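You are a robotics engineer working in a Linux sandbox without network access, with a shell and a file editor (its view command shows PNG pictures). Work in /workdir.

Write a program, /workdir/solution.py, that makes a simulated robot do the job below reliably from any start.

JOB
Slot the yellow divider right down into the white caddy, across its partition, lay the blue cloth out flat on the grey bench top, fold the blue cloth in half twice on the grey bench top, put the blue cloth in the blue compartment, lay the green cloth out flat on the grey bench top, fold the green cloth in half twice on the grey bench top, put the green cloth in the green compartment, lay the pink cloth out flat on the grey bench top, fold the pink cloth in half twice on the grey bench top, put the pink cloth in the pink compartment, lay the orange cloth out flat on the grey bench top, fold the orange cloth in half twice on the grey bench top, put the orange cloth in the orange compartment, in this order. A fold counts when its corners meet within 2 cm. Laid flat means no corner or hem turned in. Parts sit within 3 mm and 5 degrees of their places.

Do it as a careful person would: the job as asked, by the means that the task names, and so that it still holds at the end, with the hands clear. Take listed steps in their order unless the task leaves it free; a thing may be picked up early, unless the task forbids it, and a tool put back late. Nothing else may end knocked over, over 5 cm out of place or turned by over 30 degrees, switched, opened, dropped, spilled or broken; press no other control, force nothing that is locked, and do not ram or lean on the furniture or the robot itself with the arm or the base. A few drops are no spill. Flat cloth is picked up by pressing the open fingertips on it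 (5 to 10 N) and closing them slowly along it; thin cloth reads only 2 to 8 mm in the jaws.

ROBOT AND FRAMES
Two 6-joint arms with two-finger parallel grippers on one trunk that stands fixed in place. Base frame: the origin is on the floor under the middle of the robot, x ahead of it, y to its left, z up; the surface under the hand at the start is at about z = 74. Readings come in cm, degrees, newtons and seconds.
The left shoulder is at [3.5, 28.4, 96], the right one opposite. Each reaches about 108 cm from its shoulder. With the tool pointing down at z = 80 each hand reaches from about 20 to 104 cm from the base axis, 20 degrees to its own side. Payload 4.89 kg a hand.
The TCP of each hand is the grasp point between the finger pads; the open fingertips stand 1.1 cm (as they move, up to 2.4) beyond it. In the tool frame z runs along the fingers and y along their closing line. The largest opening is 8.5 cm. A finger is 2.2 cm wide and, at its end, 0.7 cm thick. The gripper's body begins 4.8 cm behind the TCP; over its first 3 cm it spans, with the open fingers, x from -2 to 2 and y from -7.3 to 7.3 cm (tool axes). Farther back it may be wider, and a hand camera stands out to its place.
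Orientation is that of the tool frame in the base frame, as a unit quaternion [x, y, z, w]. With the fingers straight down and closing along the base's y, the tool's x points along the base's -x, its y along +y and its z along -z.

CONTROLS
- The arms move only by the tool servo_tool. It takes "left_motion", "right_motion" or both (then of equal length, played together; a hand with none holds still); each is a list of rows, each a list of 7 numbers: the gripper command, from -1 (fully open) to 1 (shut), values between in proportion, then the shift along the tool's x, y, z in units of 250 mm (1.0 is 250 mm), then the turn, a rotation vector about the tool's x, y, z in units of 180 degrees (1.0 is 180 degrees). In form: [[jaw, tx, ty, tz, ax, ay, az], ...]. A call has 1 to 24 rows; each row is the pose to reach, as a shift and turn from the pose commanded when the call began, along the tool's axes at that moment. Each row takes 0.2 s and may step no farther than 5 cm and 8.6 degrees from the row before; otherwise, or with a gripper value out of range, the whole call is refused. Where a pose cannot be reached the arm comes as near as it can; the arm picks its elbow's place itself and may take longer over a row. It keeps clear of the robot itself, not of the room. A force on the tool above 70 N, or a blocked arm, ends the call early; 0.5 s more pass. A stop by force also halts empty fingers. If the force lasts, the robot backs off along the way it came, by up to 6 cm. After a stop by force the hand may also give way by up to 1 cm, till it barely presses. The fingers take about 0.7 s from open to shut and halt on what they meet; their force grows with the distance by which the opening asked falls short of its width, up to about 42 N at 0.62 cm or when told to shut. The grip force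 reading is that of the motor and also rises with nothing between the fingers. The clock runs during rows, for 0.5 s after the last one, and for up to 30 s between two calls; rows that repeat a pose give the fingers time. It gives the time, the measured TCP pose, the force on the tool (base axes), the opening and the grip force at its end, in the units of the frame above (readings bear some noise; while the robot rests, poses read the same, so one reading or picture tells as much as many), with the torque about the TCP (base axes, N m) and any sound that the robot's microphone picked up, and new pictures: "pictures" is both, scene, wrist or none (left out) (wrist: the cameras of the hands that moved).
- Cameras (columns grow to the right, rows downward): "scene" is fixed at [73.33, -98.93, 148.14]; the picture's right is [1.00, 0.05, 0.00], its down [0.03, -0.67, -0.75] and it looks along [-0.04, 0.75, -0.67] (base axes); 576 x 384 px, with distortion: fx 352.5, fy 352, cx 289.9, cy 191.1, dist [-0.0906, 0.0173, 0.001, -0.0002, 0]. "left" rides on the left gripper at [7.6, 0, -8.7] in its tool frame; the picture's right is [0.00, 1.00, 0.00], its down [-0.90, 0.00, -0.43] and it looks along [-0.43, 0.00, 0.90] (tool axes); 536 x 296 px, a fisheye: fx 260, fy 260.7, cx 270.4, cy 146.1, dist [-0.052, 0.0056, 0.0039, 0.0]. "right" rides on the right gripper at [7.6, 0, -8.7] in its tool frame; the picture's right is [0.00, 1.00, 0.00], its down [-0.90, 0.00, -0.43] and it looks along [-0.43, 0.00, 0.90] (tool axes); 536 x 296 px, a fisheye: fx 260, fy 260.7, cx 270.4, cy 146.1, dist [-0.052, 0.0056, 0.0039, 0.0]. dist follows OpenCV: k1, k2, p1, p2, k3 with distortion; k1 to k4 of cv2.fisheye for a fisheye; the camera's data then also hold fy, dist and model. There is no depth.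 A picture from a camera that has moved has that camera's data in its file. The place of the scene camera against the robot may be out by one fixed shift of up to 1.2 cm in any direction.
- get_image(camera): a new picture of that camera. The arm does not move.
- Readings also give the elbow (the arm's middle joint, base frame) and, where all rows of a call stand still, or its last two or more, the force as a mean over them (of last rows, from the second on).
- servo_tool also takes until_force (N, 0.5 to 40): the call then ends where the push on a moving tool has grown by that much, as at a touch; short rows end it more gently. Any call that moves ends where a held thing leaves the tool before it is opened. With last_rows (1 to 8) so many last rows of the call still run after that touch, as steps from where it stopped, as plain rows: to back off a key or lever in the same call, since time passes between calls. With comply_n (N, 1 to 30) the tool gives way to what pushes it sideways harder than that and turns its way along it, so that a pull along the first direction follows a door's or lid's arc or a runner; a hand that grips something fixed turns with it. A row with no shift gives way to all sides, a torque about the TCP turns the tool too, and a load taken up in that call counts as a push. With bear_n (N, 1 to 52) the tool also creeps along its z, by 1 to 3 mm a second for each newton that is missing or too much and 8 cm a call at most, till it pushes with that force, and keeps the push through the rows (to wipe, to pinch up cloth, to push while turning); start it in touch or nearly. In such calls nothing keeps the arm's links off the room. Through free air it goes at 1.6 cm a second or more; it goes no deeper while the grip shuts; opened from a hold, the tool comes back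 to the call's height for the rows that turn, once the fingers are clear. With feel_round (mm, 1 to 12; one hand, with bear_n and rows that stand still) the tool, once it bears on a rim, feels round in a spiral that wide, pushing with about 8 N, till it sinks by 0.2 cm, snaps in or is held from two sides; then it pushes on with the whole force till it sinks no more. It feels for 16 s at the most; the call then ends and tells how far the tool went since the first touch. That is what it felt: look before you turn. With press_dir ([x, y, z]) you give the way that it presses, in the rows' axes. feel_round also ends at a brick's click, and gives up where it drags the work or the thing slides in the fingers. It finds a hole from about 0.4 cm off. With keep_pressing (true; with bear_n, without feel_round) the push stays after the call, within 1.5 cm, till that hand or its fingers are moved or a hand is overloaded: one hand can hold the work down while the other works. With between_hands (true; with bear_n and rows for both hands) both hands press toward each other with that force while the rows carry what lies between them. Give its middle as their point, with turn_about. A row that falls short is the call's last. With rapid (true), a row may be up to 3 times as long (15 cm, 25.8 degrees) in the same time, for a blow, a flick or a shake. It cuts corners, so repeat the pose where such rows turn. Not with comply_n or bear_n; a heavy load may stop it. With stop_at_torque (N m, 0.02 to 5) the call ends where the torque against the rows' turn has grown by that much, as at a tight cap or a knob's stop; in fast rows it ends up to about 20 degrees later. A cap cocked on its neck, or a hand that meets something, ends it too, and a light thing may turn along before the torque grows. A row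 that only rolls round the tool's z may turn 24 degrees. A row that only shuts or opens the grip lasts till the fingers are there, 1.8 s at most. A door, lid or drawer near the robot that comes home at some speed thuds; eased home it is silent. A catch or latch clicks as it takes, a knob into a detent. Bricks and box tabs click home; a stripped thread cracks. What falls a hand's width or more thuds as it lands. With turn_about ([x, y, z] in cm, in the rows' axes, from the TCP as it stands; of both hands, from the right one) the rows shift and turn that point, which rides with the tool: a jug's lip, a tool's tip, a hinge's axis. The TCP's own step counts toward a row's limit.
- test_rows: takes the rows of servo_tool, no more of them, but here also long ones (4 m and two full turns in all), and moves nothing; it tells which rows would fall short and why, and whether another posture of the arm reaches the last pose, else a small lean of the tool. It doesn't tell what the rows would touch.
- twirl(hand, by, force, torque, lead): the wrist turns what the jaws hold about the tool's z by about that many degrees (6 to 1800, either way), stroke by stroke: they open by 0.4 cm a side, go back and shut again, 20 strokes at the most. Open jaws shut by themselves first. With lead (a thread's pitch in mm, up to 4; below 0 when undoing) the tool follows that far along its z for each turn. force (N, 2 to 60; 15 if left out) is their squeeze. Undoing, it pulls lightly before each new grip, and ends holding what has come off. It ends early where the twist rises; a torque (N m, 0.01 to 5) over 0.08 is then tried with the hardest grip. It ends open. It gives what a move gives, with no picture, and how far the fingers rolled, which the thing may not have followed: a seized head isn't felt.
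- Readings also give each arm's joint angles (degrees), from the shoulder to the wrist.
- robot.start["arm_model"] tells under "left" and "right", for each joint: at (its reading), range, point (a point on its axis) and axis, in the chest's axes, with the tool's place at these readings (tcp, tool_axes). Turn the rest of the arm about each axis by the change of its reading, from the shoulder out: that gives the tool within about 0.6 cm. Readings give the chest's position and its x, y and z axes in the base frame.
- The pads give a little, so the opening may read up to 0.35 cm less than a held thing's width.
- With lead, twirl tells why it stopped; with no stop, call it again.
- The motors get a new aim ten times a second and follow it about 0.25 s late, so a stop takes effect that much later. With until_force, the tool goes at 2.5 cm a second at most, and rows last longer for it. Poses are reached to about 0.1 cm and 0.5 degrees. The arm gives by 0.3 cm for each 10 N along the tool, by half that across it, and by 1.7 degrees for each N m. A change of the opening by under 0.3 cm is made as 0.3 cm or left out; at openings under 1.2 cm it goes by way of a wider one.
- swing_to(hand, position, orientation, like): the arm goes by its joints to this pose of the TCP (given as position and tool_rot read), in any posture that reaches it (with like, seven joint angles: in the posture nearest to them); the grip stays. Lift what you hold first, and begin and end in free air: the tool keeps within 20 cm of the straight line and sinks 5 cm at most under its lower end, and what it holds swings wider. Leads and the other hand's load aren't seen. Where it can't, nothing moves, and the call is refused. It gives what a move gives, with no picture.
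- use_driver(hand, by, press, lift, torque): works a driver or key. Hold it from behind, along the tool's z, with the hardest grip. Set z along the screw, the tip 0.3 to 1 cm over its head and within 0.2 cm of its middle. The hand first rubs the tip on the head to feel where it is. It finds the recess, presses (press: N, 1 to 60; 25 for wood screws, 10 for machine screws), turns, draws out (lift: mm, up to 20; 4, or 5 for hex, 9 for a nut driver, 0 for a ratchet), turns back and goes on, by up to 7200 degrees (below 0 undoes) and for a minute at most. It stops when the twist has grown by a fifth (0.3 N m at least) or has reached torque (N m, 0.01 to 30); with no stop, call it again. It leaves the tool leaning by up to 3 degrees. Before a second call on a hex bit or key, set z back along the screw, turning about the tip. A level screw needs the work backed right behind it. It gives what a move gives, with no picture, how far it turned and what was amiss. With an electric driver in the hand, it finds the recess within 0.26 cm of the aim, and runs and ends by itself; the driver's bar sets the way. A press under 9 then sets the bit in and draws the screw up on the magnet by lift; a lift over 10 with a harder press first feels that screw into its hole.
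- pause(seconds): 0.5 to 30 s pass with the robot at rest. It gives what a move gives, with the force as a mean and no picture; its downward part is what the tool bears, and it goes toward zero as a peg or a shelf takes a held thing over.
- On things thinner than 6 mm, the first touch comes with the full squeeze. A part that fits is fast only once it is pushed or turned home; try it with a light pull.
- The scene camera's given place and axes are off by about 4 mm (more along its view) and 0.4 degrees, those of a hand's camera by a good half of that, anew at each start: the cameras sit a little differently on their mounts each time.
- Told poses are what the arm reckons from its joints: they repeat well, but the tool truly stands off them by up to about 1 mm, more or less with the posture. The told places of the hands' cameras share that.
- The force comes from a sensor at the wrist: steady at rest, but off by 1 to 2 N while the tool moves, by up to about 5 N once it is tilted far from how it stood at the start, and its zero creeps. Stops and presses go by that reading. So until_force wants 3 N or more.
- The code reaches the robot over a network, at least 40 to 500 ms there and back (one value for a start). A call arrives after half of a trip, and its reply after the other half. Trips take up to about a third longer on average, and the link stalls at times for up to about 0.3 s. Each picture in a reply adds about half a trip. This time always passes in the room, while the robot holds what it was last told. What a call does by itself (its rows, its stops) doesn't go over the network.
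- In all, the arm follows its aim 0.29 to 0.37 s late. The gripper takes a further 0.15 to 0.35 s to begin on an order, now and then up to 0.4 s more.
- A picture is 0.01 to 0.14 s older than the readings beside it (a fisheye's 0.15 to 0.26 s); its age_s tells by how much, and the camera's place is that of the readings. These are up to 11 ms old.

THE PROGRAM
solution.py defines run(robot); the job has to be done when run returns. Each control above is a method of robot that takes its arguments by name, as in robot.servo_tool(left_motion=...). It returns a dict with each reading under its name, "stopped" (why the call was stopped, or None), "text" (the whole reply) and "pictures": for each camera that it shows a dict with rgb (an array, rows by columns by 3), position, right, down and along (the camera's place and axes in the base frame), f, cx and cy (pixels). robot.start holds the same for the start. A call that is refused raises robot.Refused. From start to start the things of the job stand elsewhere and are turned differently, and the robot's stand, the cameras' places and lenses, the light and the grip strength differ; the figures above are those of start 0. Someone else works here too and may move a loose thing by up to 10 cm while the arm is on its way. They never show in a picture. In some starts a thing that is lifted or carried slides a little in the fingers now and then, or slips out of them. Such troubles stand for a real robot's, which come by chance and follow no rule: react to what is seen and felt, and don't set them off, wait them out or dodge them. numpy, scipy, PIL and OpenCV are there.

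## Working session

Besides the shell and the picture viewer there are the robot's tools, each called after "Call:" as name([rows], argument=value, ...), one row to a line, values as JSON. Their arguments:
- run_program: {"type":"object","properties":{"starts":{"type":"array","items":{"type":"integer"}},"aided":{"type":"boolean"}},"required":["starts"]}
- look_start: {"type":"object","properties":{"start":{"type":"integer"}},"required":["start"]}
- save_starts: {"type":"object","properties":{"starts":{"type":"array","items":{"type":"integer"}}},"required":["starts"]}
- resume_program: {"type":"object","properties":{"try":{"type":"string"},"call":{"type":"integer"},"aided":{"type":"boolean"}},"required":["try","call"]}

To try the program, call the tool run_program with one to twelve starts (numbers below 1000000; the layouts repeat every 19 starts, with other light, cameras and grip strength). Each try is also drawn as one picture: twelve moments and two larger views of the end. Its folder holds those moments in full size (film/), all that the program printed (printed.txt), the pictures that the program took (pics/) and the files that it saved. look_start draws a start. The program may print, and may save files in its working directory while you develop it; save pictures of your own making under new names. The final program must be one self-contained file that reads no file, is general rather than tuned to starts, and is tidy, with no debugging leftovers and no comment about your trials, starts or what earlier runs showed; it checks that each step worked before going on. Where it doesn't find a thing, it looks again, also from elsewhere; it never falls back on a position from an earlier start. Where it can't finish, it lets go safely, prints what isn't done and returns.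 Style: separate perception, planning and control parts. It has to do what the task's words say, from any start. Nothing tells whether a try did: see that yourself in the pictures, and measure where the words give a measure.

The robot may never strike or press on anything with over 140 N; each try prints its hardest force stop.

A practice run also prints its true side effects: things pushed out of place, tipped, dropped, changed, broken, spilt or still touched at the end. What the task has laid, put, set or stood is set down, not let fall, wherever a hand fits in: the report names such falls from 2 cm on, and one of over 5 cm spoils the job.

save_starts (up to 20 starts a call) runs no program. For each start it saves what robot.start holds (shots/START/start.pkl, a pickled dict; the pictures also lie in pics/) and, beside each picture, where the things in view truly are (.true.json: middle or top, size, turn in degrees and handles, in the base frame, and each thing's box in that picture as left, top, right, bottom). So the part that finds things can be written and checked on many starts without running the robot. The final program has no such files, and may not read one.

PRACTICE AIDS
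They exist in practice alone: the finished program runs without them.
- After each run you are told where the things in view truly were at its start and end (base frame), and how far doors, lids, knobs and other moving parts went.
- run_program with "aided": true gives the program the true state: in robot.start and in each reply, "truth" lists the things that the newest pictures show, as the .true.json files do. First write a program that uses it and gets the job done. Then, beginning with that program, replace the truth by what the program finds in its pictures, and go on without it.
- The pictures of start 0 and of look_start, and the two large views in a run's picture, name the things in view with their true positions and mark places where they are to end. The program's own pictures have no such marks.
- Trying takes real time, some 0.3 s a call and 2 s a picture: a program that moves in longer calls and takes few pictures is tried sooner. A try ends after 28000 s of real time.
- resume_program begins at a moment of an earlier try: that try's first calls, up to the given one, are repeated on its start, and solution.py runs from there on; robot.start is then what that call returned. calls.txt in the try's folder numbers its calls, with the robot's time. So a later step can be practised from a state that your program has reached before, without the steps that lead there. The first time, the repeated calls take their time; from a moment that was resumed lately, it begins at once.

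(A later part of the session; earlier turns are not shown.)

```bash
cd /workdir && ls && cat src/cap.py && wc -l src/*.py solution.py && cat build.sh
```

```text
__pycache__
build.sh
col.py
ed.py
film.py
lg.sh
lib.py
ml.sh
mock.py
mont.py
old
peek.py
pics
runs
sheet.py
shots
solution.py
src
start0
t1.py
t10.py
t11.py
t2.py
t3.py
t4.py
t5.py
t6.py
t7.py
t8.py
t9.py
tv.py
v
z.py
CAP[0] = 1800
    84 src/base0.py
     1 src/cap.py
    38 src/dev.py
    42 src/dev2.py
     8 src/dev3.py
   119 src/e.py
    20 src/e1.py
    14 src/e10.py
    13 src/e11.py
    12 src/e12.py
    24 src/e13.py
    30 src/e2.py
    25 src/e3.py
    33 src/e4.py
    39 src/e5.py
    77 src/e6.py
    27 src/e7.py
    36 src/e8.py
    37 src/e9.py
    82 src/ex.py
    25 src/geo.py
    92 src/p0_head.py
   302 src/p1_percep.py
   232 src/p2_cloth.py
   170 src/p3_plan.py
   330 src/p4_clothplan.py
   126 src/p5_control.py
   222 src/p6_hands.py
   245 src/p7_job.py
  1808 solution.py
  4313 total
#!/bin/bash
cd /workdir
if [ -n "$1" ]; then cat src/p[0-9]*.py src/dev.py src/dev2.py src/dev3.py src/$1 > solution.py; else cat src/p[0-9]*.py > solution.py; fi
cat src/p[0-9]*.py > lib.py
python3 -m py_compile solution.py
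```

```bash
cd /workdir && cat src/p0_head.py src/p1_percep.py
```

```text
"""Slots the divider into the caddy, then lays out, folds and puts away four cloths.

Parts: geometry, perception, planning, control and the job itself. Units: cm, degrees, newtons.
"""
import contextlib
import itertools
from dataclasses import dataclass, replace
from functools import cached_property

import cv2
import numpy as np
from scipy import ndimage
from scipy.optimize import least_squares
from scipy.spatial.transform import Rotation

HANDS = ("left", "right")
SIDE = {"left": 1.0, "right": -1.0}
OTHER = {"left": "right", "right": "left"}
CLOTHS = ("blue", "green", "pink", "orange")

NOMINAL_BENCH_Z = 74.0
FULL_OPENING = 8.5
LEAST_OPENING = 1.4  # the fingers reach narrower openings only by a slow detour
FINGERTIP = 2.4  # how far the shut fingertips stand beyond the TCP

# The caddy in its own frame, whose x runs along the divider's slot.
CADDY_SIDE, CADDY_HEIGHT, CADDY_FLOOR = 34.0, 4.0, 0.45
LABEL_SIDE = 13.0
LABELS = {"blue": (-8.4, 8.4), "green": (-8.4, -8.4), "pink": (8.4, 8.4), "orange": (8.4, -8.4)}
DIVIDER_SIZE = np.array([33.0, 0.4, 5.2])
STAND_SIZE = (22.0, 5.0)
CLOTH_SIDE = 25.5


class Trouble(Exception):
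    """A step did not go as planned."""


# ======================================================================================
# Geometry
# ======================================================================================

def turn(axis, degrees):
    return Rotation.from_euler(axis, degrees, degrees=True).as_matrix()


def norm(v):
    return np.linalg.norm(v, axis=-1)


def unit(v):
    v = np.asarray(v, float)
    return v / (norm(v)[..., None] + 1e-12)


def heading(v):
    return float(np.degrees(np.arctan2(v[1], v[0])))


def direction(degrees):
    return np.array([np.cos(np.radians(degrees)), np.sin(np.radians(degrees))])


def leftward(v):
    return np.stack([-v[..., 1], v[..., 0]], -1)


def cross(a, b):
    return a[..., 0] * b[..., 1] - a[..., 1] * b[..., 0]


def wrap(angle, period=360.0, about=0.0):
    return (angle - about + period / 2) % period - period / 2 + about


def at_height(xy, z):
    xy = np.asarray(xy, float)[..., :2]
    return np.concatenate([xy, np.full(xy.shape[:-1] + (1,), z)], -1)


def rectangle(centre, yaw, length, width):
    """The corners of a rectangle, anticlockwise."""
    u = direction(yaw)
    signs = np.array([[1, 1], [-1, 1], [-1, -1], [1, -1]]) / 2
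    return np.asarray(centre)[:2] + (signs * [length, width]) @ np.array([u, leftward(u)])


def along_sides(polygon, count):
    """So many evenly spaced points on each side of a polygon."""
    return np.vstack(np.linspace(polygon, np.roll(polygon, -1, 0), count, endpoint=False))


# ======================================================================================
# Perception
# ======================================================================================

# Hue, hue tolerance, least saturation and least brightness of each colour, with the bench balanced to white.
COLOURS = {"blue": (222, 17, 0.3, 0.42), "green": (135, 35, 0.17, 0.17), "pink": (336, 22, 0.17, 0.25),
           "orange": (17, 13, 0.33, 0.3), "yellow": (43, 11, 0.38, 0.17)}


class View:
    """One picture together with the model of its camera."""

    def __init__(self, picture, tint, mount_error=None):
        self.data = picture
        self.place(np.zeros(6) if mount_error is None else mount_error)
        rgb = picture["rgb"].astype(np.float32) / np.float32(tint)
        hsv = cv2.cvtColor(cv2.GaussianBlur(rgb, (0, 0), 1.0), cv2.COLOR_RGB2HSV)
        grey = hsv[..., 2][hsv[..., 1] < 0.12]
        self.rgb = rgb / np.float32(max(np.percentile(grey, 90), 40.0) if grey.size else 180.0)

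    @staticmethod
    def tint_of(picture):
        """The camera's colour cast, taken from the bright colourless surfaces."""
        rgb = cv2.GaussianBlur(picture["rgb"].astype(np.float32), (0, 0), 1.5).reshape(-1, 3)
        pale = rgb[(np.ptp(rgb, axis=1) < 0.28 * rgb.max(1)) & (rgb.max(1) < 250)]
        bright = pale[pale.sum(1) >= np.percentile(pale.sum(1), 80)]
        return np.median(bright / bright.mean(1, keepdims=True), axis=0)

    def place(self, mount_error):
        """Sets the camera's pose: the told one, shifted and turned in the camera's own axes."""
        axes = np.array([self.data[key] for key in ("right", "down", "along")], float)
        self.position = np.asarray(self.data["position"], float) + mount_error[:3] @ axes
        self.axes = Rotation.from_rotvec(mount_error[3:], degrees=True).as_matrix() @ axes

    def project(self, points):
        d = self.data
        k = d["dist"]
        q = (np.asarray(points, float) - self.position) @ self.axes.T
        radius = np.hypot(q[..., 0], q[..., 1]) + 1e-9
        angle = np.arctan2(radius, q[..., 2])
        if d["model"] == "fisheye":
            bent = angle * np.polyval([k[3], k[2], k[1], k[0], 1], angle ** 2)
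        else:
            plain = np.tan(np.minimum(angle, 1.2))
            bent = plain * np.polyval([k[4], k[1], k[0], 1], plain ** 2)
        return q[..., :2] * (bent / radius)[..., None] * [d["f"], d["fy"]] + [d["cx"], d["cy"]]

    def sees(self, pixels, margin=2):
        rows, columns = self.rgb.shape[:2]
        inside = np.all((pixels >= margin) & (pixels <= [columns - 1 - margin, rows - 1 - margin]), -1)
        if self.data["model"] == "fisheye":
            inside &= norm(pixels - [self.data["cx"], self.data["cy"]]) < columns / 2 - 8
        return inside

    def behind_fingers(self, pixels):
        """Which pixels of a hand's camera the wide open fingers cover."""
        u, v = np.moveaxis((pixels - [self.data["cx"], self.data["cy"]]) / self.data["f"], -1, 0)
        covered = (v > 0.5) | (v > 0.13) & (abs(u) > 0.28) & (abs(u) < 0.25 + 1.8 * v)
        return covered & (self.data["model"] == "fisheye")

    def sample(self, pixels):
        pixels = pixels.astype(np.float32)
        return cv2.remap(self.rgb, pixels[..., 0], pixels[..., 1], cv2.INTER_LINEAR)

    def share_of(self, colour, points):
        """How many of the points that are in view show a colour."""
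        pixels = self.project(points)
        pixels = pixels[self.sees(pixels)]
        return has_colour(cv2.cvtColor(self.sample(pixels[None]), cv2.COLOR_RGB2HSV), colour).mean() if len(pixels) else 0


def has_colour(hsv, colour):
    hue, tolerance, saturation, brightness = COLOURS[colour]
    return (abs(wrap(hsv[..., 0] - hue)) < tolerance) & (hsv[..., 1] > saturation) & (hsv[..., 2] > brightness)


class TopView:
    """A picture redrawn on a level plane; the first index runs along x, the second along y."""

    def __init__(self, view, z, centre, half, cell):
        self.cell = cell
        self.origin = np.asarray(centre, float)[:2] - half
        steps = np.arange(int(round(2 * half / cell)) + 1) * cell
        self.xy = self.origin + np.stack(np.meshgrid(steps, steps, indexing="ij"), -1)
        pixels = view.project(at_height(self.xy, z))
        self.seen = view.sees(pixels) & ~view.behind_fingers(pixels)
        self.rgb = cv2.GaussianBlur(view.sample(pixels), (0, 0), 0.8) * view.sees(pixels)[..., None]
        self.hsv = cv2.cvtColor(self.rgb, cv2.COLOR_RGB2HSV)

    def mask(self, colour):
        return has_colour(self.hsv, colour)

    def read(self, layer, points):
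        index = np.moveaxis((np.asarray(points) - self.origin) / self.cell, -1, 0)
        return ndimage.map_coordinates(layer.astype(np.float32), index, order=1)

    def filled(self, polygon):
        points = np.round((polygon - self.origin) / self.cell).astype(np.int32)[:, ::-1]
        return cv2.fillPoly(np.zeros(self.seen.shape, np.uint8), [points.copy()], 1) > 0

    def outlines(self, mask, least_area):
        """The outlines of a mask's patches in the base frame: anticlockwise, the largest first."""
        contours, _ = cv2.findContours(mask.astype(np.uint8), cv2.RETR_EXTERNAL, cv2.CHAIN_APPROX_NONE)
        found = [self.origin + c[:, 0, ::-1] * self.cell for c in contours
                 if cv2.contourArea(c) * self.cell ** 2 >= least_area]
        return sorted((p if area(p) > 0 else p[::-1] for p in found), key=area, reverse=True)


def area(polygon):
    return float(cross(polygon, np.roll(polygon, -1, 0)).sum() / 2)


def centroid(polygon):
    following = np.roll(polygon, -1, 0)
    return ((polygon + following) * cross(polygon, following)[:, None]).sum(0) / (6 * area(polygon))


def bounding_box(points):
    """Middle, yaw of the long side, length and width of the smallest rectangle round the points."""
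    centre, (a, b), yaw = cv2.minAreaRect(np.asarray(points, np.float32))
    return np.array(centre), (yaw if a >= b else yaw + 90), max(a, b), min(a, b)


def depth_inside(polygon, point):
    return cv2.pointPolygonTest(np.asarray(polygon, np.float32), (float(point[0]), float(point[1])), True)


# ---- the caddy and the divider ---------------------------------------------------------

@dataclass
class Placed:
    """Where a rigid thing is: its reference point, its turn about the vertical and how far its x axis dips."""
    position: np.ndarray
    yaw: float
    dip: float = 0.0

    def to_base(self, points):
        return self.position + np.asarray(points, float) @ turn("ZY", [self.yaw, self.dip]).T

    def to_own(self, points):
        return (np.asarray(points, float) - self.position) @ turn("ZY", [self.yaw, self.dip])


def spot_caddy(view, bench_z):
    """Finds the caddy roughly from the pattern of its labels; the position is that of its floor."""
    top = TopView(view, bench_z + CADDY_FLOOR, (65, 0), 90, 0.4)
    patches = []
    for colour in LABELS:
        for outline in top.outlines(top.mask(colour), 70):
            middle, _, length, width = bounding_box(outline)
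            if 10 < length < 17.5 and width > 8:
                patches.append((colour, middle))
    for count in (4, 3):
        for chosen in itertools.combinations(patches, count):
            if len({colour for colour, _ in chosen}) < count:
                continue
            model = np.array([LABELS[colour] for colour, _ in chosen])
            seen = np.array([middle for _, middle in chosen])
            a, b = model - model.mean(0), seen - seen.mean(0)
            yaw = heading([(a * b).sum(), cross(a, b).sum()])
            offsets = seen - model @ turn("z", yaw)[:2, :2].T
            if norm(offsets - offsets.mean(0)).max() < 2.0:
                return Placed(at_height(offsets.mean(0), bench_z + CADDY_FLOOR), yaw)
    return None


def find_edges(view, points, outward, colour, reach, by_colour):
    """Looks across the expected rim of a coloured thing for the place where it borders on grey.

    Gives which of the points have such an edge, the edges' pixels and their normals in the picture.
    """
    pixels = view.project(points)
    steps = np.arange(-reach - 4, reach + 4.01, 0.25)
    along = np.array([-1.0, 0.0, 1.0])[:, None, None, None] * leftward(outward)[:, None]
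    grid = pixels[:, None] + steps[:, None] * outward[:, None] + along
    rgb = np.mean([view.sample(g) for g in grid], axis=0)
    hsv = cv2.cvtColor(rgb, cv2.COLOR_RGB2HSV)
    coloured = has_colour(hsv, colour)
    grey = (hsv[..., 1] < 0.2) & (hsv[..., 2] > 0.35)
    signal = rgb[..., 1] - rgb[..., 2] if by_colour else -rgb[..., 1]
    found, edges = [], []
    for i in np.flatnonzero(view.sees(grid[1]).all(1)):
        ends = 16 + np.flatnonzero(coloured[i, 16:-17] & ~coloured[i, 17:-16])
        if len(ends) == 0:
            continue
        k = ends[-1]
        if coloured[i, k - 15:k - 3].all() and grey[i, k + 10:k + 16].all():
            inner, outer = signal[i, k - 15:k - 9].mean(), signal[i, k + 10:k + 16].mean()
            if inner - outer > 0.08:
                covered = (signal[i, k - 9:k + 10] - outer) / (inner - outer)
                found.append(i)
                edges.append(pixels[i] + (steps[k - 9] + 0.25 * (covered.sum() - 0.5)) * outward[i])
    return np.array(found, int), np.reshape(edges, (-1, 2)), outward[found]


def rim_edges(view, placed, rim, colour, reach, by_colour=False):
    """Edge measurements along a closed rim that is given by its corners in a thing's own frame."""
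    points, tangents = [], []
    for a, b in zip(rim, np.roll(rim, -1, 0)):
        for t in np.arange(0.7, norm(b - a) - 0.6, 0.5):
            points.append(a + t * unit(b - a))
            tangents.append(unit(b - a))
    points = np.array(points)
    pixels = view.project(placed.to_base(points))
    outward = leftward(unit(view.project(placed.to_base(points + 0.1 * np.array(tangents))) - pixels))
    outward *= -np.sign(area(view.project(placed.to_base(rim))))
    found, edges, normals = find_edges(view, placed.to_base(points), outward, colour, reach, by_colour)
    return view, points[found], edges, normals


def fit_edges(measure, placed, leeway, reaches, least, calibrated=()):
    """Fits a thing's pose to edges that are measured ever closer to where they are expected.

    'leeway' tells how far each of the pose's numbers may be out. The error of the camera's mount is fitted too
    for the views in 'calibrated'. Gives the pose and that error.
    """
    first = np.r_[placed.position, placed.yaw, placed.dip, 0.0, np.zeros(6 if calibrated else 0)]
    leeway = np.r_[leeway, 1.0, [0.3] * (len(first) - 6)]

    def misfit(x):
        for view in calibrated:
            view.place(x[6:])
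        pixels = np.concatenate([((view.project(Placed(x[:3], *x[3:5]).to_base(points)) - edges) * normals).sum(1)
                                 for view, points, edges, normals in measurements]) + x[5]
        return np.r_[np.arcsinh(2 * pixels) / 2, 0.3 * (x - first) / leeway]

    best = first
    for reach in reaches:
        measurements = measure(Placed(best[:3], *best[3:5]), reach)
        if sum(len(measurement[1]) for measurement in measurements) < least:
            raise Trouble("a thing is not where it was expected")
        best = least_squares(misfit, best).x
    if np.percentile(abs(misfit(best)), 85) > 0.9:
        raise Trouble("the pictures of a thing disagree")
    return Placed(best[:3], *best[3:5]), best[6:]


def on_label(colour, side):
    """The corners of a square about a label's middle, in the caddy's frame."""
    return at_height(rectangle(LABELS[colour], 0, side, side), 0)


def measure_caddy(views, caddy, colours=CLOTHS, calibrate=False, height_leeway=0.001):
    """Fits the edges of some labels. Gives the caddy's pose and, if asked, the camera's error on its mount."""
    def measure(placed, reach):
        return [rim_edges(view, placed, on_label(colour, LABEL_SIDE), colour, reach)
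                for view in views for colour in colours]

    return fit_edges(measure, caddy, [50, 50, height_leeway, 50, 0.001], (14, 5, 2), 40 * len(views),
                     views if calibrate else ())


def label_in_place(view, caddy, colour):
    return view.share_of(colour, caddy.to_base(along_sides(on_label(colour, LABEL_SIDE - 1.6), 10))) > 0.76


def label_covered(view, caddy, colour):
    """Whether a cloth of the label's own colour hides its lettering."""
    points = np.vstack([along_sides(on_label(colour, side), 10) for side in (1, 3, 5, 7)])
    return view.share_of(colour, caddy.to_base(points)) > 0.96


DIVIDER_ENDS = np.array([[-13.0, 0.0, 0.0], [13.0, 0.0, 0.0]])
BOX_CORNERS = np.array(list(itertools.product((-0.5, 0.5), repeat=3)))


def spot_divider(view, top_z):
    """Finds the upright divider roughly; the position is that of its middle."""
    top = TopView(view, top_z, view.position, 70, 0.15)
    yellow = cv2.morphologyEx(top.mask("yellow").astype(np.uint8), cv2.MORPH_OPEN, np.ones((3, 3), np.uint8))
    for outline in top.outlines(yellow, 8):
        middle, yaw, length, width = bounding_box(outline)
        away = leftward(direction(yaw))
        away *= np.sign(away @ (middle - view.position[:2]))
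        crest = outline[(outline - middle) @ away > width / 2 - 0.8]
        span = (crest - middle) @ direction(yaw)
        if abs(np.ptp(span) - DIVIDER_SIZE[0]) < 2.5:
            middle = middle + away * (width - DIVIDER_SIZE[1]) / 2 + direction(yaw) * (span.max() + span.min()) / 2
            return Placed(at_height(middle, top_z - DIVIDER_SIZE[2] / 2), yaw)
    return None


def divider_in_place(view, divider):
    crest = np.linspace(*DIVIDER_ENDS, 40) + [0, 0, DIVIDER_SIZE[2] / 2]
    return max(view.share_of("yellow", divider.to_base(crest + [0, aside, 0])) for aside in (-0.3, 0, 0.3)) > 0.6


def measure_divider(views, divider, leeway=(5, 5, 1, 10, 0.001), reaches=(8, 3)):
    """Fits the divider's silhouette."""
    corners = BOX_CORNERS * DIVIDER_SIZE

    def measure(placed, reach):
        measurements = []
        for view in views:
            rays = (placed.to_base(corners) - view.position) @ view.axes.T
            hull = cv2.convexHull(np.float32(rays[:, :2] / rays[:, 2:]), returnPoints=False)[:, 0]
            measurements.append(rim_edges(view, placed, corners[hull], "yellow", reach, by_colour=True))
        return measurements

    return fit_edges(measure, divider, leeway, reaches, 30)[0]
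```

```bash
cd /workdir && cat src/p2_cloth.py src/p3_plan.py
```

```text
# ---- the cloths and the room on the bench ----------------------------------------------

@dataclass
class Corner:
    """A corner of a cloth's outline."""
    tip: np.ndarray
    ahead: np.ndarray  # the way its side runs, anticlockwise round the cloth
    behind: np.ndarray  # the way its other side runs
    straight: tuple  # how far each of these two sides runs straight
    place: float  # how far along the outline it lies
    promise: float  # how much it looks like one of the cloth's own four corners, lying flat
    pointed: float  # 1 for a right or sharp angle, less for a blunt one


@dataclass
class Hem:
    """A side of a cloth that lies nearly flat."""
    ends: np.ndarray
    outward: np.ndarray
    short: np.ndarray  # at either end, how much of the cloth's length is missing between this side and the opposite one
    nicks: np.ndarray  # at either end, how much of the corner is missing


class Cloth:
    """A cloth's outline as seen from above."""

    STEP = 0.2

    def __init__(self, outline, top):
        self.top = top
        outline = ndimage.gaussian_filter1d(outline, 1.5, axis=0, mode="wrap")
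        run = np.r_[0, np.cumsum(norm(np.roll(outline, -1, 0) - outline))]
        self.perimeter = run[-1]
        places = np.arange(0, self.perimeter, self.STEP)
        self.outline = np.stack([np.interp(places, run[:-1], c, period=self.perimeter) for c in outline.T], -1)
        self.area = area(self.outline)
        self.opened = self.area / CLOTH_SIDE ** 2
        self.middle = centroid(self.outline)
        outward = -leftward(unit(np.roll(self.outline, -2, 0) - np.roll(self.outline, 2, 0)))
        self.whole = bool(top.read(top.seen, self.outline + 0.5 * outward).min() > 0.5)
        beside, beyond = (top.read(top.hsv[..., 2], self.outline + gap * outward) for gap in (0.7, 2.0))
        self.shadow = np.clip(1 - beside / (beyond + 1e-6), 0, 0.3)

    def stretch_of(self, index, start, end):
        """The indices of the outline between two distances from one of its points."""
        return (index + np.round(np.linspace(start, end, int(abs(end - start) / self.STEP) + 1) / self.STEP)
                ).astype(int) % len(self.outline)

    def corners(self):
        reach = int(1.6 / self.STEP)
        ahead = np.roll(self.outline, -reach, 0) - self.outline
        before = self.outline - np.roll(self.outline, reach, 0)
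        bend = np.degrees(np.arctan2(cross(before, ahead), (before * ahead).sum(1)))
        peaks = (bend > 30) & (bend == ndimage.maximum_filter1d(bend, 2 * reach + 1, mode="wrap"))
        return [self.corner_at(index) for index in np.flatnonzero(peaks)]

    def corner_at(self, index):
        lines, straight, roughness = [], [], 0.0
        for sense in (1, -1):
            near = self.outline[self.stretch_of(index, 0.8 * sense, 3.8 * sense)]
            point, way = fit_line(near)
            lines.append((point, way))
            roughness = max(roughness, cross(way, near - point).std())
            far = self.outline[self.stretch_of(index, 0.8 * sense, CLOTH_SIDE * sense)] - point
            astray = abs(cross(way, far)) > 0.25 + 0.08 * (far @ way)
            straight.append(0.8 + self.STEP * np.argmax(np.r_[astray, True]))
        (_, ahead), (_, behind) = lines
        angle = np.degrees(np.arctan2(cross(ahead, behind), ahead @ behind)) % 360
        tip = crossing(*lines) if 60 < angle < 135 else self.outline[index]
        blunt = norm(tip - self.outline[index])
        shadow = self.shadow[self.stretch_of(index, -4, 4)].mean()
        doubt = (((angle - 90) / 14) ** 2 + (roughness / 0.11) ** 2 + (max(blunt - 0.4, 0) / 0.7) ** 2
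                 + (max(shadow - 0.01, 0) / 0.04) ** 2 + (3 / min(straight)) ** 2)
        return Corner(tip if blunt < 1.2 else self.outline[index], ahead, behind, tuple(straight),
                      index * self.STEP, float(1 / (1 + doubt / 3) ** 2), float(np.clip((145 - angle) / 45, 0, 1)))

    @cached_property
    def frame(self):
        """The corners, anticlockwise, of the four straight sides that fit the outline best."""
        box = rectangle(*bounding_box(self.outline))
        sides = []
        for a, b in zip(box, np.roll(box, -1, 0)):
            point, way = a, unit(b - a)
            share = (self.outline - a) @ way / norm(b - a)
            for tolerance in (1.2, 0.5, 0.3):
                near = (abs(cross(way, self.outline - point)) < tolerance) & (abs(share - 0.5) < 0.4)
                if near.sum() * self.STEP > 0.3 * norm(b - a):
                    point, way = fit_line(self.outline[near][np.argsort(share[near])])
            sides.append((point, way))
        return np.array([crossing(sides[k - 1], sides[k]) for k in range(4)])

    @property
    def sides(self):
        return norm(np.roll(self.frame, -1, 0) - self.frame)

    def dent(self):
        """How far the outline strays from its frame."""
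        return max(abs(depth_inside(self.outline, point)) for point in along_sides(self.frame, 12))

    def unevenness(self):
        """By how much the outline falls short of that of a flat cloth; zero or less if nothing is turned in."""
        diagonals = np.ptp(self.outline @ unit(self.frame[:2] - self.frame[2:]).T, axis=0)
        return max(CLOTH_SIDE - 1.0 - self.sides.min(), self.dent() - 1.0, np.sqrt(2) * CLOTH_SIDE - 1.9 - diagonals.min())

    def hems(self):
        for k in range(4):
            a, b, c, d = np.roll(self.frame, -k, 0)
            yield Hem(np.array([a, b]), -leftward(unit(b - a)), np.clip(CLOTH_SIDE - 0.3 - norm([d - a, c - b]), 0, 4),
                      np.array([max(-depth_inside(self.outline, end), 0) for end in (a, b)]))

    def stagger(self, toward):
        """How far apart the layers of a folded cloth end at the corner that lies toward a direction."""
        before, corner, after = np.roll(self.frame, 1 - np.argmax(self.frame @ toward), 0)[:3]
        near = self.outline[norm(self.outline - corner) < 9]
        ways = unit(corner - before), unit(corner - after)
        tips = [near[np.argmax(near @ (outward + 0.25 * along))] for outward, along in (ways, ways[::-1])]
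        return float(norm(tips[0] - tips[1]))

    def first_fold_error(self, crease):
        """By how much the outline falls short of that of a well doubled cloth; zero or less if the corners meet."""
        stagger = max(self.stagger(sense * leftward(crease) - crease) for sense in (1, -1))
        widths, lengths = np.sort(self.sides).reshape(2, 2)
        return max(lengths[1] - CLOTH_SIDE - 0.65, CLOTH_SIDE - 1.5 - lengths[0], widths[1] - CLOTH_SIDE / 2 - 0.75,
                   stagger - 1.4, self.dent() - 1.3)

    def second_fold_error(self, open_corner):
        """The same for a cloth that is folded twice."""
        return max(self.sides.max() - CLOTH_SIDE / 2 - 0.42, self.stagger(open_corner) - 1.5, self.dent() - 1.2)


def fit_line(points):
    """A point on the line through the points, and the way that they run along it."""
    middle = points.mean(0)
    way = np.linalg.svd(points - middle, full_matrices=False)[2][0]
    return middle, way if way @ (points[-1] - points[0]) >= 0 else -way


def crossing(first, second):
    (p, u), (q, v) = first, second
    return p + u * cross(q - p, v) / cross(u, v)


def find_cloth(view, colour, z, near, ignore=None):
    """The cloth of a colour near a place, or None. What lies in the polygon 'ignore' is left out."""
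    top = TopView(view, z, near, 30, 0.12)
    wanted = ~top.filled(ignore) if ignore is not None else True
    core = top.mask(colour) & wanted
    rough = top.outlines(core, 45)
    if not rough:
        return None
    patch = top.filled(rough[0])
    hue, saturation = COLOURS[colour][0], np.median(top.hsv[..., 1][patch & core])
    mask = (abs(wrap(top.hsv[..., 0] - hue)) < COLOURS[colour][1] + 4) & (top.hsv[..., 1] > 0.5 * saturation)
    mask &= ndimage.binary_dilation(patch, iterations=12) & wanted
    return Cloth(top.outlines(ndimage.binary_closing(mask | patch & ndimage.binary_erosion(patch, iterations=4),
                                                     iterations=2), 0)[0], top)


def stowing_error(view, caddy, colour, open_corner):
    """By how much a cloth falls short of lying folded within its compartment. Its outline takes in its label."""
    middle = caddy.to_base([*LABELS[colour], 0.3])
    cloth = find_cloth(view, colour, middle[2], middle)
    if cloth is None or not label_covered(view, caddy, colour):
        return np.inf
    farthest = abs(caddy.to_own(at_height(cloth.outline, middle[2]))[:, :2] - LABELS[colour]).max()
    return max(farthest - 9.2, cloth.sides.max() - 14.8, cloth.stagger(open_corner) - 1.4)


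def places_in_caddy(view, caddy, colour):
    """The places, clear of the caddy's walls, that show a cloth's colour; those off its own label first."""
    places = [place for label in sorted(LABELS, key=lambda label: label == colour) for place in on_label(label, 5)]
    return [caddy.to_base(place) for place in places
            if view.share_of(colour, caddy.to_base(at_height(along_sides(rectangle(place, 0, 3, 3), 3), 0.5))) > 0.8]


class BenchMap:
    """What covers the bench, kept up to date from the pictures."""

    CENTRE, HALF, CELL = (65.0, 0.0), 70, 0.5

    def __init__(self):
        steps = np.arange(int(2 * self.HALF / self.CELL) + 1) * self.CELL - self.HALF
        self.xy = self.CENTRE + np.stack(np.meshgrid(steps, steps, indexing="ij"), -1)
        self.known, self.blocked = np.zeros((2, len(steps), len(steps)), bool)
        self.cloths = {colour: self.known.copy() for colour in CLOTHS}
        self.solids = {}  # the outlines of the caddy and of the divider's stand

    def cells(self, polygon):
        points = np.round((polygon - self.xy[0, 0]) / self.CELL).astype(np.int32)[:, ::-1]
        return cv2.fillPoly(np.zeros(self.known.shape, np.uint8), [points.copy()], 1) > 0

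    def update(self, view, bench_z):
        top = TopView(view, bench_z, self.CENTRE, self.HALF, self.CELL)
        seen = top.seen & (norm(self.xy - view.position[:2]) < view.position[2] - bench_z)
        self.known |= seen
        bare, outside = seen.copy(), ~self.cells(self.solids["caddy"])
        for colour, layer in self.cloths.items():
            cloth = ndimage.binary_opening(top.mask(colour) & outside, iterations=2)
            layer[seen] = ndimage.binary_fill_holes(ndimage.binary_dilation(cloth, iterations=2))[seen]
            bare &= ~layer
        self.blocked[bare] = ((top.hsv[..., 1] > 0.14) | (top.hsv[..., 2] < 0.64))[bare]

    def place_of(self, colour):
        patches, count = ndimage.label(self.cloths[colour])
        sizes = np.bincount(patches.ravel())[1:] * self.CELL ** 2
        return self.xy[patches == 1 + np.argmax(sizes)].mean(0) if count and sizes.max() > 60 else None

    def forget(self, colour):
        self.cloths[colour][:] = False

    def cloths_in(self, polygon):
        inside = self.cells(polygon)
        return [colour for colour, layer in self.cloths.items() if layer[inside].sum() * self.CELL ** 2 > 25]


class Room:
    """What is in one cloth's way on the bench: other cloths less so than hard things and the bench's end."""

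    def __init__(self, bench, colour):
        self.bench = bench
        hard = [ndimage.binary_opening(bench.blocked | ~bench.known, iterations=2), *map(bench.cells, bench.solids.values())]
        soft = [layer for other, layer in bench.cloths.items() if other != colour]
        self.hindrance = np.float32(np.any(soft, 0) + 2.0 * np.any(hard, 0))

    def crowding(self, polygon):
        return self.hindrance[self.bench.cells(polygon)].sum() * self.bench.CELL ** 2

    def fingers_fit(self, place):
        return (self.crowding(rectangle(place, 0, 8, 8)) < 110
                and all(depth_inside(outline, place) < -3.2 for outline in self.bench.solids.values()))


# ======================================================================================
# Planning
# ======================================================================================

CAMERA_IN_TOOL = np.array([7.6, 0.0, -8.7])
FINGERTIP_HALF_SIZE = np.array([1.1, 0.7])
FINGER_RISE = 1.3  # how far the fingertips draw back as they open


@dataclass(frozen=True)
class Pose:
    """A pose of a hand. At yaw 0 and lean 0 the fingers point down and close along the base's y;
    a positive lean swings them away from the hand's camera."""
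    position: np.ndarray
    yaw: float = 0.0
    lean: float = 0.0
    opening: float = FULL_OPENING
    roll: float = 0.0

    @property
    def axes(self):
        return turn("ZYX", [self.yaw, -self.lean, self.roll]) @ np.diag([-1.0, 1.0, -1.0])

    @property
    def xy(self):
        return self.position[:2]

    @property
    def tips(self):
        return self.position + (FINGERTIP - FINGER_RISE * (self.opening / FULL_OPENING) ** 2) * self.axes[:, 2]

    def but(self, **changes):
        return replace(self, **changes)

    def at(self, xy=None, z=None):
        return self.but(position=at_height(self.xy if xy is None else xy, self.position[2] if z is None else z))

    def raised(self, by):
        return self.at(z=self.position[2] + by)

    def toward(self, other, share):
        return Pose(*(a + share * (b - a) for a, b in zip(vars(self).values(), vars(other).values())))


def touching(xy, z, yaw, opening=0.0, tilt=(0.0, 0.0)):
    """The pose that has the fingertips over a place and their lowest edge at a height.

    'tilt' points the way that the wrist leans; its length is the angle.
    """
    pose = Pose(at_height(xy, z), yaw, -direction(yaw) @ tilt, opening, -leftward(direction(yaw)) @ tilt)
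    edge = abs(pose.axes[2, :2]) @ (FINGERTIP_HALF_SIZE + [0, opening / 2])
    return pose.but(position=2 * pose.position - pose.tips).raised(edge)


def viewpoint(xy, z, yaw=0.0, lean=-14.0):
    """The pose that puts the hand's camera over a place, which then shows clear of the fingers."""
    pose = Pose(at_height(xy, z), yaw, lean)
    return pose.but(position=pose.position - pose.axes @ CAMERA_IN_TOOL)


class Reach:
    """A simple model of the two arms: what they reach and how near they come to each other."""

    def __init__(self, start):
        self.bench_z = NOMINAL_BENCH_Z
        self.base = {}
        for hand in HANDS:
            model = start["arm_model"][hand]
            joints = np.array(model["point"]) + start["chest position"]
            tcp = np.array(model["tcp"]) + start["chest position"]
            sideways = np.array(model["axis"][1])
            in_plane = joints - np.outer(joints @ sideways, sideways)
            self.base[hand] = joints[0]
            self.length = norm(in_plane[3] - in_plane[1]) + norm(in_plane[4] - in_plane[3])
            self.offset = abs((joints[5] - joints[0]) @ sideways)
            self.hand_length = abs((joints[5] - tcp) @ model["axis"][6])
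            self.wrist_length = abs((joints[6] - joints[5]) @ model["axis"][5])

    def wrist(self, pose):
        return pose.position - self.hand_length * pose.axes[:, 2]

    def bearing(self, hand, xy):
        """The heading of the arm's plane; the hand can turn nearly half a turn either way from it."""
        ray = np.asarray(xy)[:2] - self.base[hand][:2]
        return heading(ray) + SIDE[hand] * np.degrees(np.arcsin(min(1.0, self.offset / norm(ray))))

    def spare(self, hand, pose):
        """How much of the arm's length is left over in this pose."""
        ray = self.wrist(pose) - self.base[hand]
        forward = np.sqrt(max(norm(ray[:2]) ** 2 - self.offset ** 2, 0.0)) - self.wrist_length
        return self.length - np.hypot(forward, ray[2])

    def reaches(self, hand, pose):
        wrist = self.wrist(pose)
        return (wrist[0] > self.base[hand][0] + 15 and self.spare(hand, pose) > 2.5
                and abs(pose.yaw - self.bearing(hand, wrist)) < 165)

    def allows(self, *stages):
        return all(all(self.reaches(*item) for item in poses.items()) and self.gap(self.with_rests(poses)) > 1.5
                   for poses in stages)

    def passes(self, first, last):
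        """Whether the arms keep clear of each other on the straight way between two pairs of poses."""
        least = min(3.3, self.gap(first), max(self.gap(last), 1.5)) - 0.3
        return all(self.gap({hand: first[hand].toward(last[hand], share) for hand in HANDS}) > least
                   for share in np.linspace(0.1, 1, 10))

    def drawn_in(self, hand, pose):
        """The pose, moved toward the arm's base as far as it takes to reach it with ease."""
        for _ in range(60):
            if self.spare(hand, pose) > 4:
                break
            pose = pose.at(pose.xy + unit(self.base[hand][:2] - pose.xy))
        return pose

    def balls(self, hand, pose):
        """Middles and radii of balls that cover the hand, its camera, the wrist and the forearm."""
        wrist = self.wrist(pose)
        forward = at_height(direction(self.bearing(hand, wrist)), 0)
        outward = SIDE[hand] * at_height(leftward(forward), 0)
        bend = wrist - self.wrist_length * forward
        spread = 2.0 + pose.opening / 3
        in_tool = [(0, pose.opening / 2, 0), (0, -pose.opening / 2, 0), (0, spread, -6), (0, -spread, -6),
                   CAMERA_IN_TOOL, (0, 0, -12), (0, 0, -18)]
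        on_arm = [wrist, (wrist + bend) / 2, bend, bend + 6 * outward]
        on_arm += [bend + self.offset * outward - back * forward for back in (0, 8, 16)]
        middles = np.vstack([pose.position + np.array(in_tool) @ pose.axes.T, on_arm])
        return middles, np.array([2.0, 2.0, 2.8, 2.8, 3.2, 4.8, 4.8] + [5.0] * len(on_arm))

    def gap(self, poses):
        """The least distance between the two arms."""
        (a, radii_a), (b, radii_b) = (self.balls(hand, poses[hand]) for hand in HANDS)
        return float((norm(a[:, None] - b) - radii_a[:, None] - radii_b).min())

    def rest(self, hand, yaw=0.0):
        """A pose out of the way of the other hand and of its camera."""
        return Pose(at_height(self.base[hand][:2] + [40.0, SIDE[hand] * 8.0], self.bench_z + 30),
                    float(np.clip(yaw, -120, 120)))

    def with_rests(self, poses, now=None):
        return {hand: poses.get(hand) or self.rest(hand, now[hand].yaw if now else 0.0) for hand in HANDS}

    def route(self, now, goals):
        """The stages that take the hands to goals, over the things on the bench and round each other."""
        goals = self.with_rests(goals, now)
        clear = self.bench_z + FINGERTIP + 7
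        first, last = ({hand: pose.at(z=max(pose.position[2], clear)) for hand, pose in poses.items()}
                       for poses in (now, goals))
        ways = [[]] + [[{**first, hand: last[hand]}] for hand in HANDS]
        for hand in HANDS:
            aside = self.rest(hand, first[hand].yaw)
            ways.append([{**first, hand: aside}, {**last, hand: aside}])
        apart = [self.with_rests({}, poses) for poses in (first, last)]
        via = next((via for via in ways if all(map(self.passes, [first] + via, via + [last]))), apart)
        stages = [first]
        for stage in (*via, last):
            midway = {hand: stages[-1][hand].toward(stage[hand], 0.5) for hand in HANDS}
            if min(self.spare(*item) for item in midway.items()) < 2.5:
                stages.append({hand: self.drawn_in(hand, pose) for hand, pose in midway.items()})
            stages.append(stage)
        return stages + [goals]

    def lookout(self, hand, xy, z, yaw):
        """The pose, turned as little as may be from a yaw, from which a hand looks down on a place."""
        wished = [viewpoint(xy, z, angle) for angle in range(-120, 121, 30)]
        options = [(self.drawn_in(hand, pose), pose) for pose in wished]
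        return min(((norm(pose.xy - wish.xy) + abs(pose.yaw - yaw) / 30, pose) for pose, wish in options
                    if self.allows({hand: pose})), key=lambda option: option[0], default=(np.inf, None))
```

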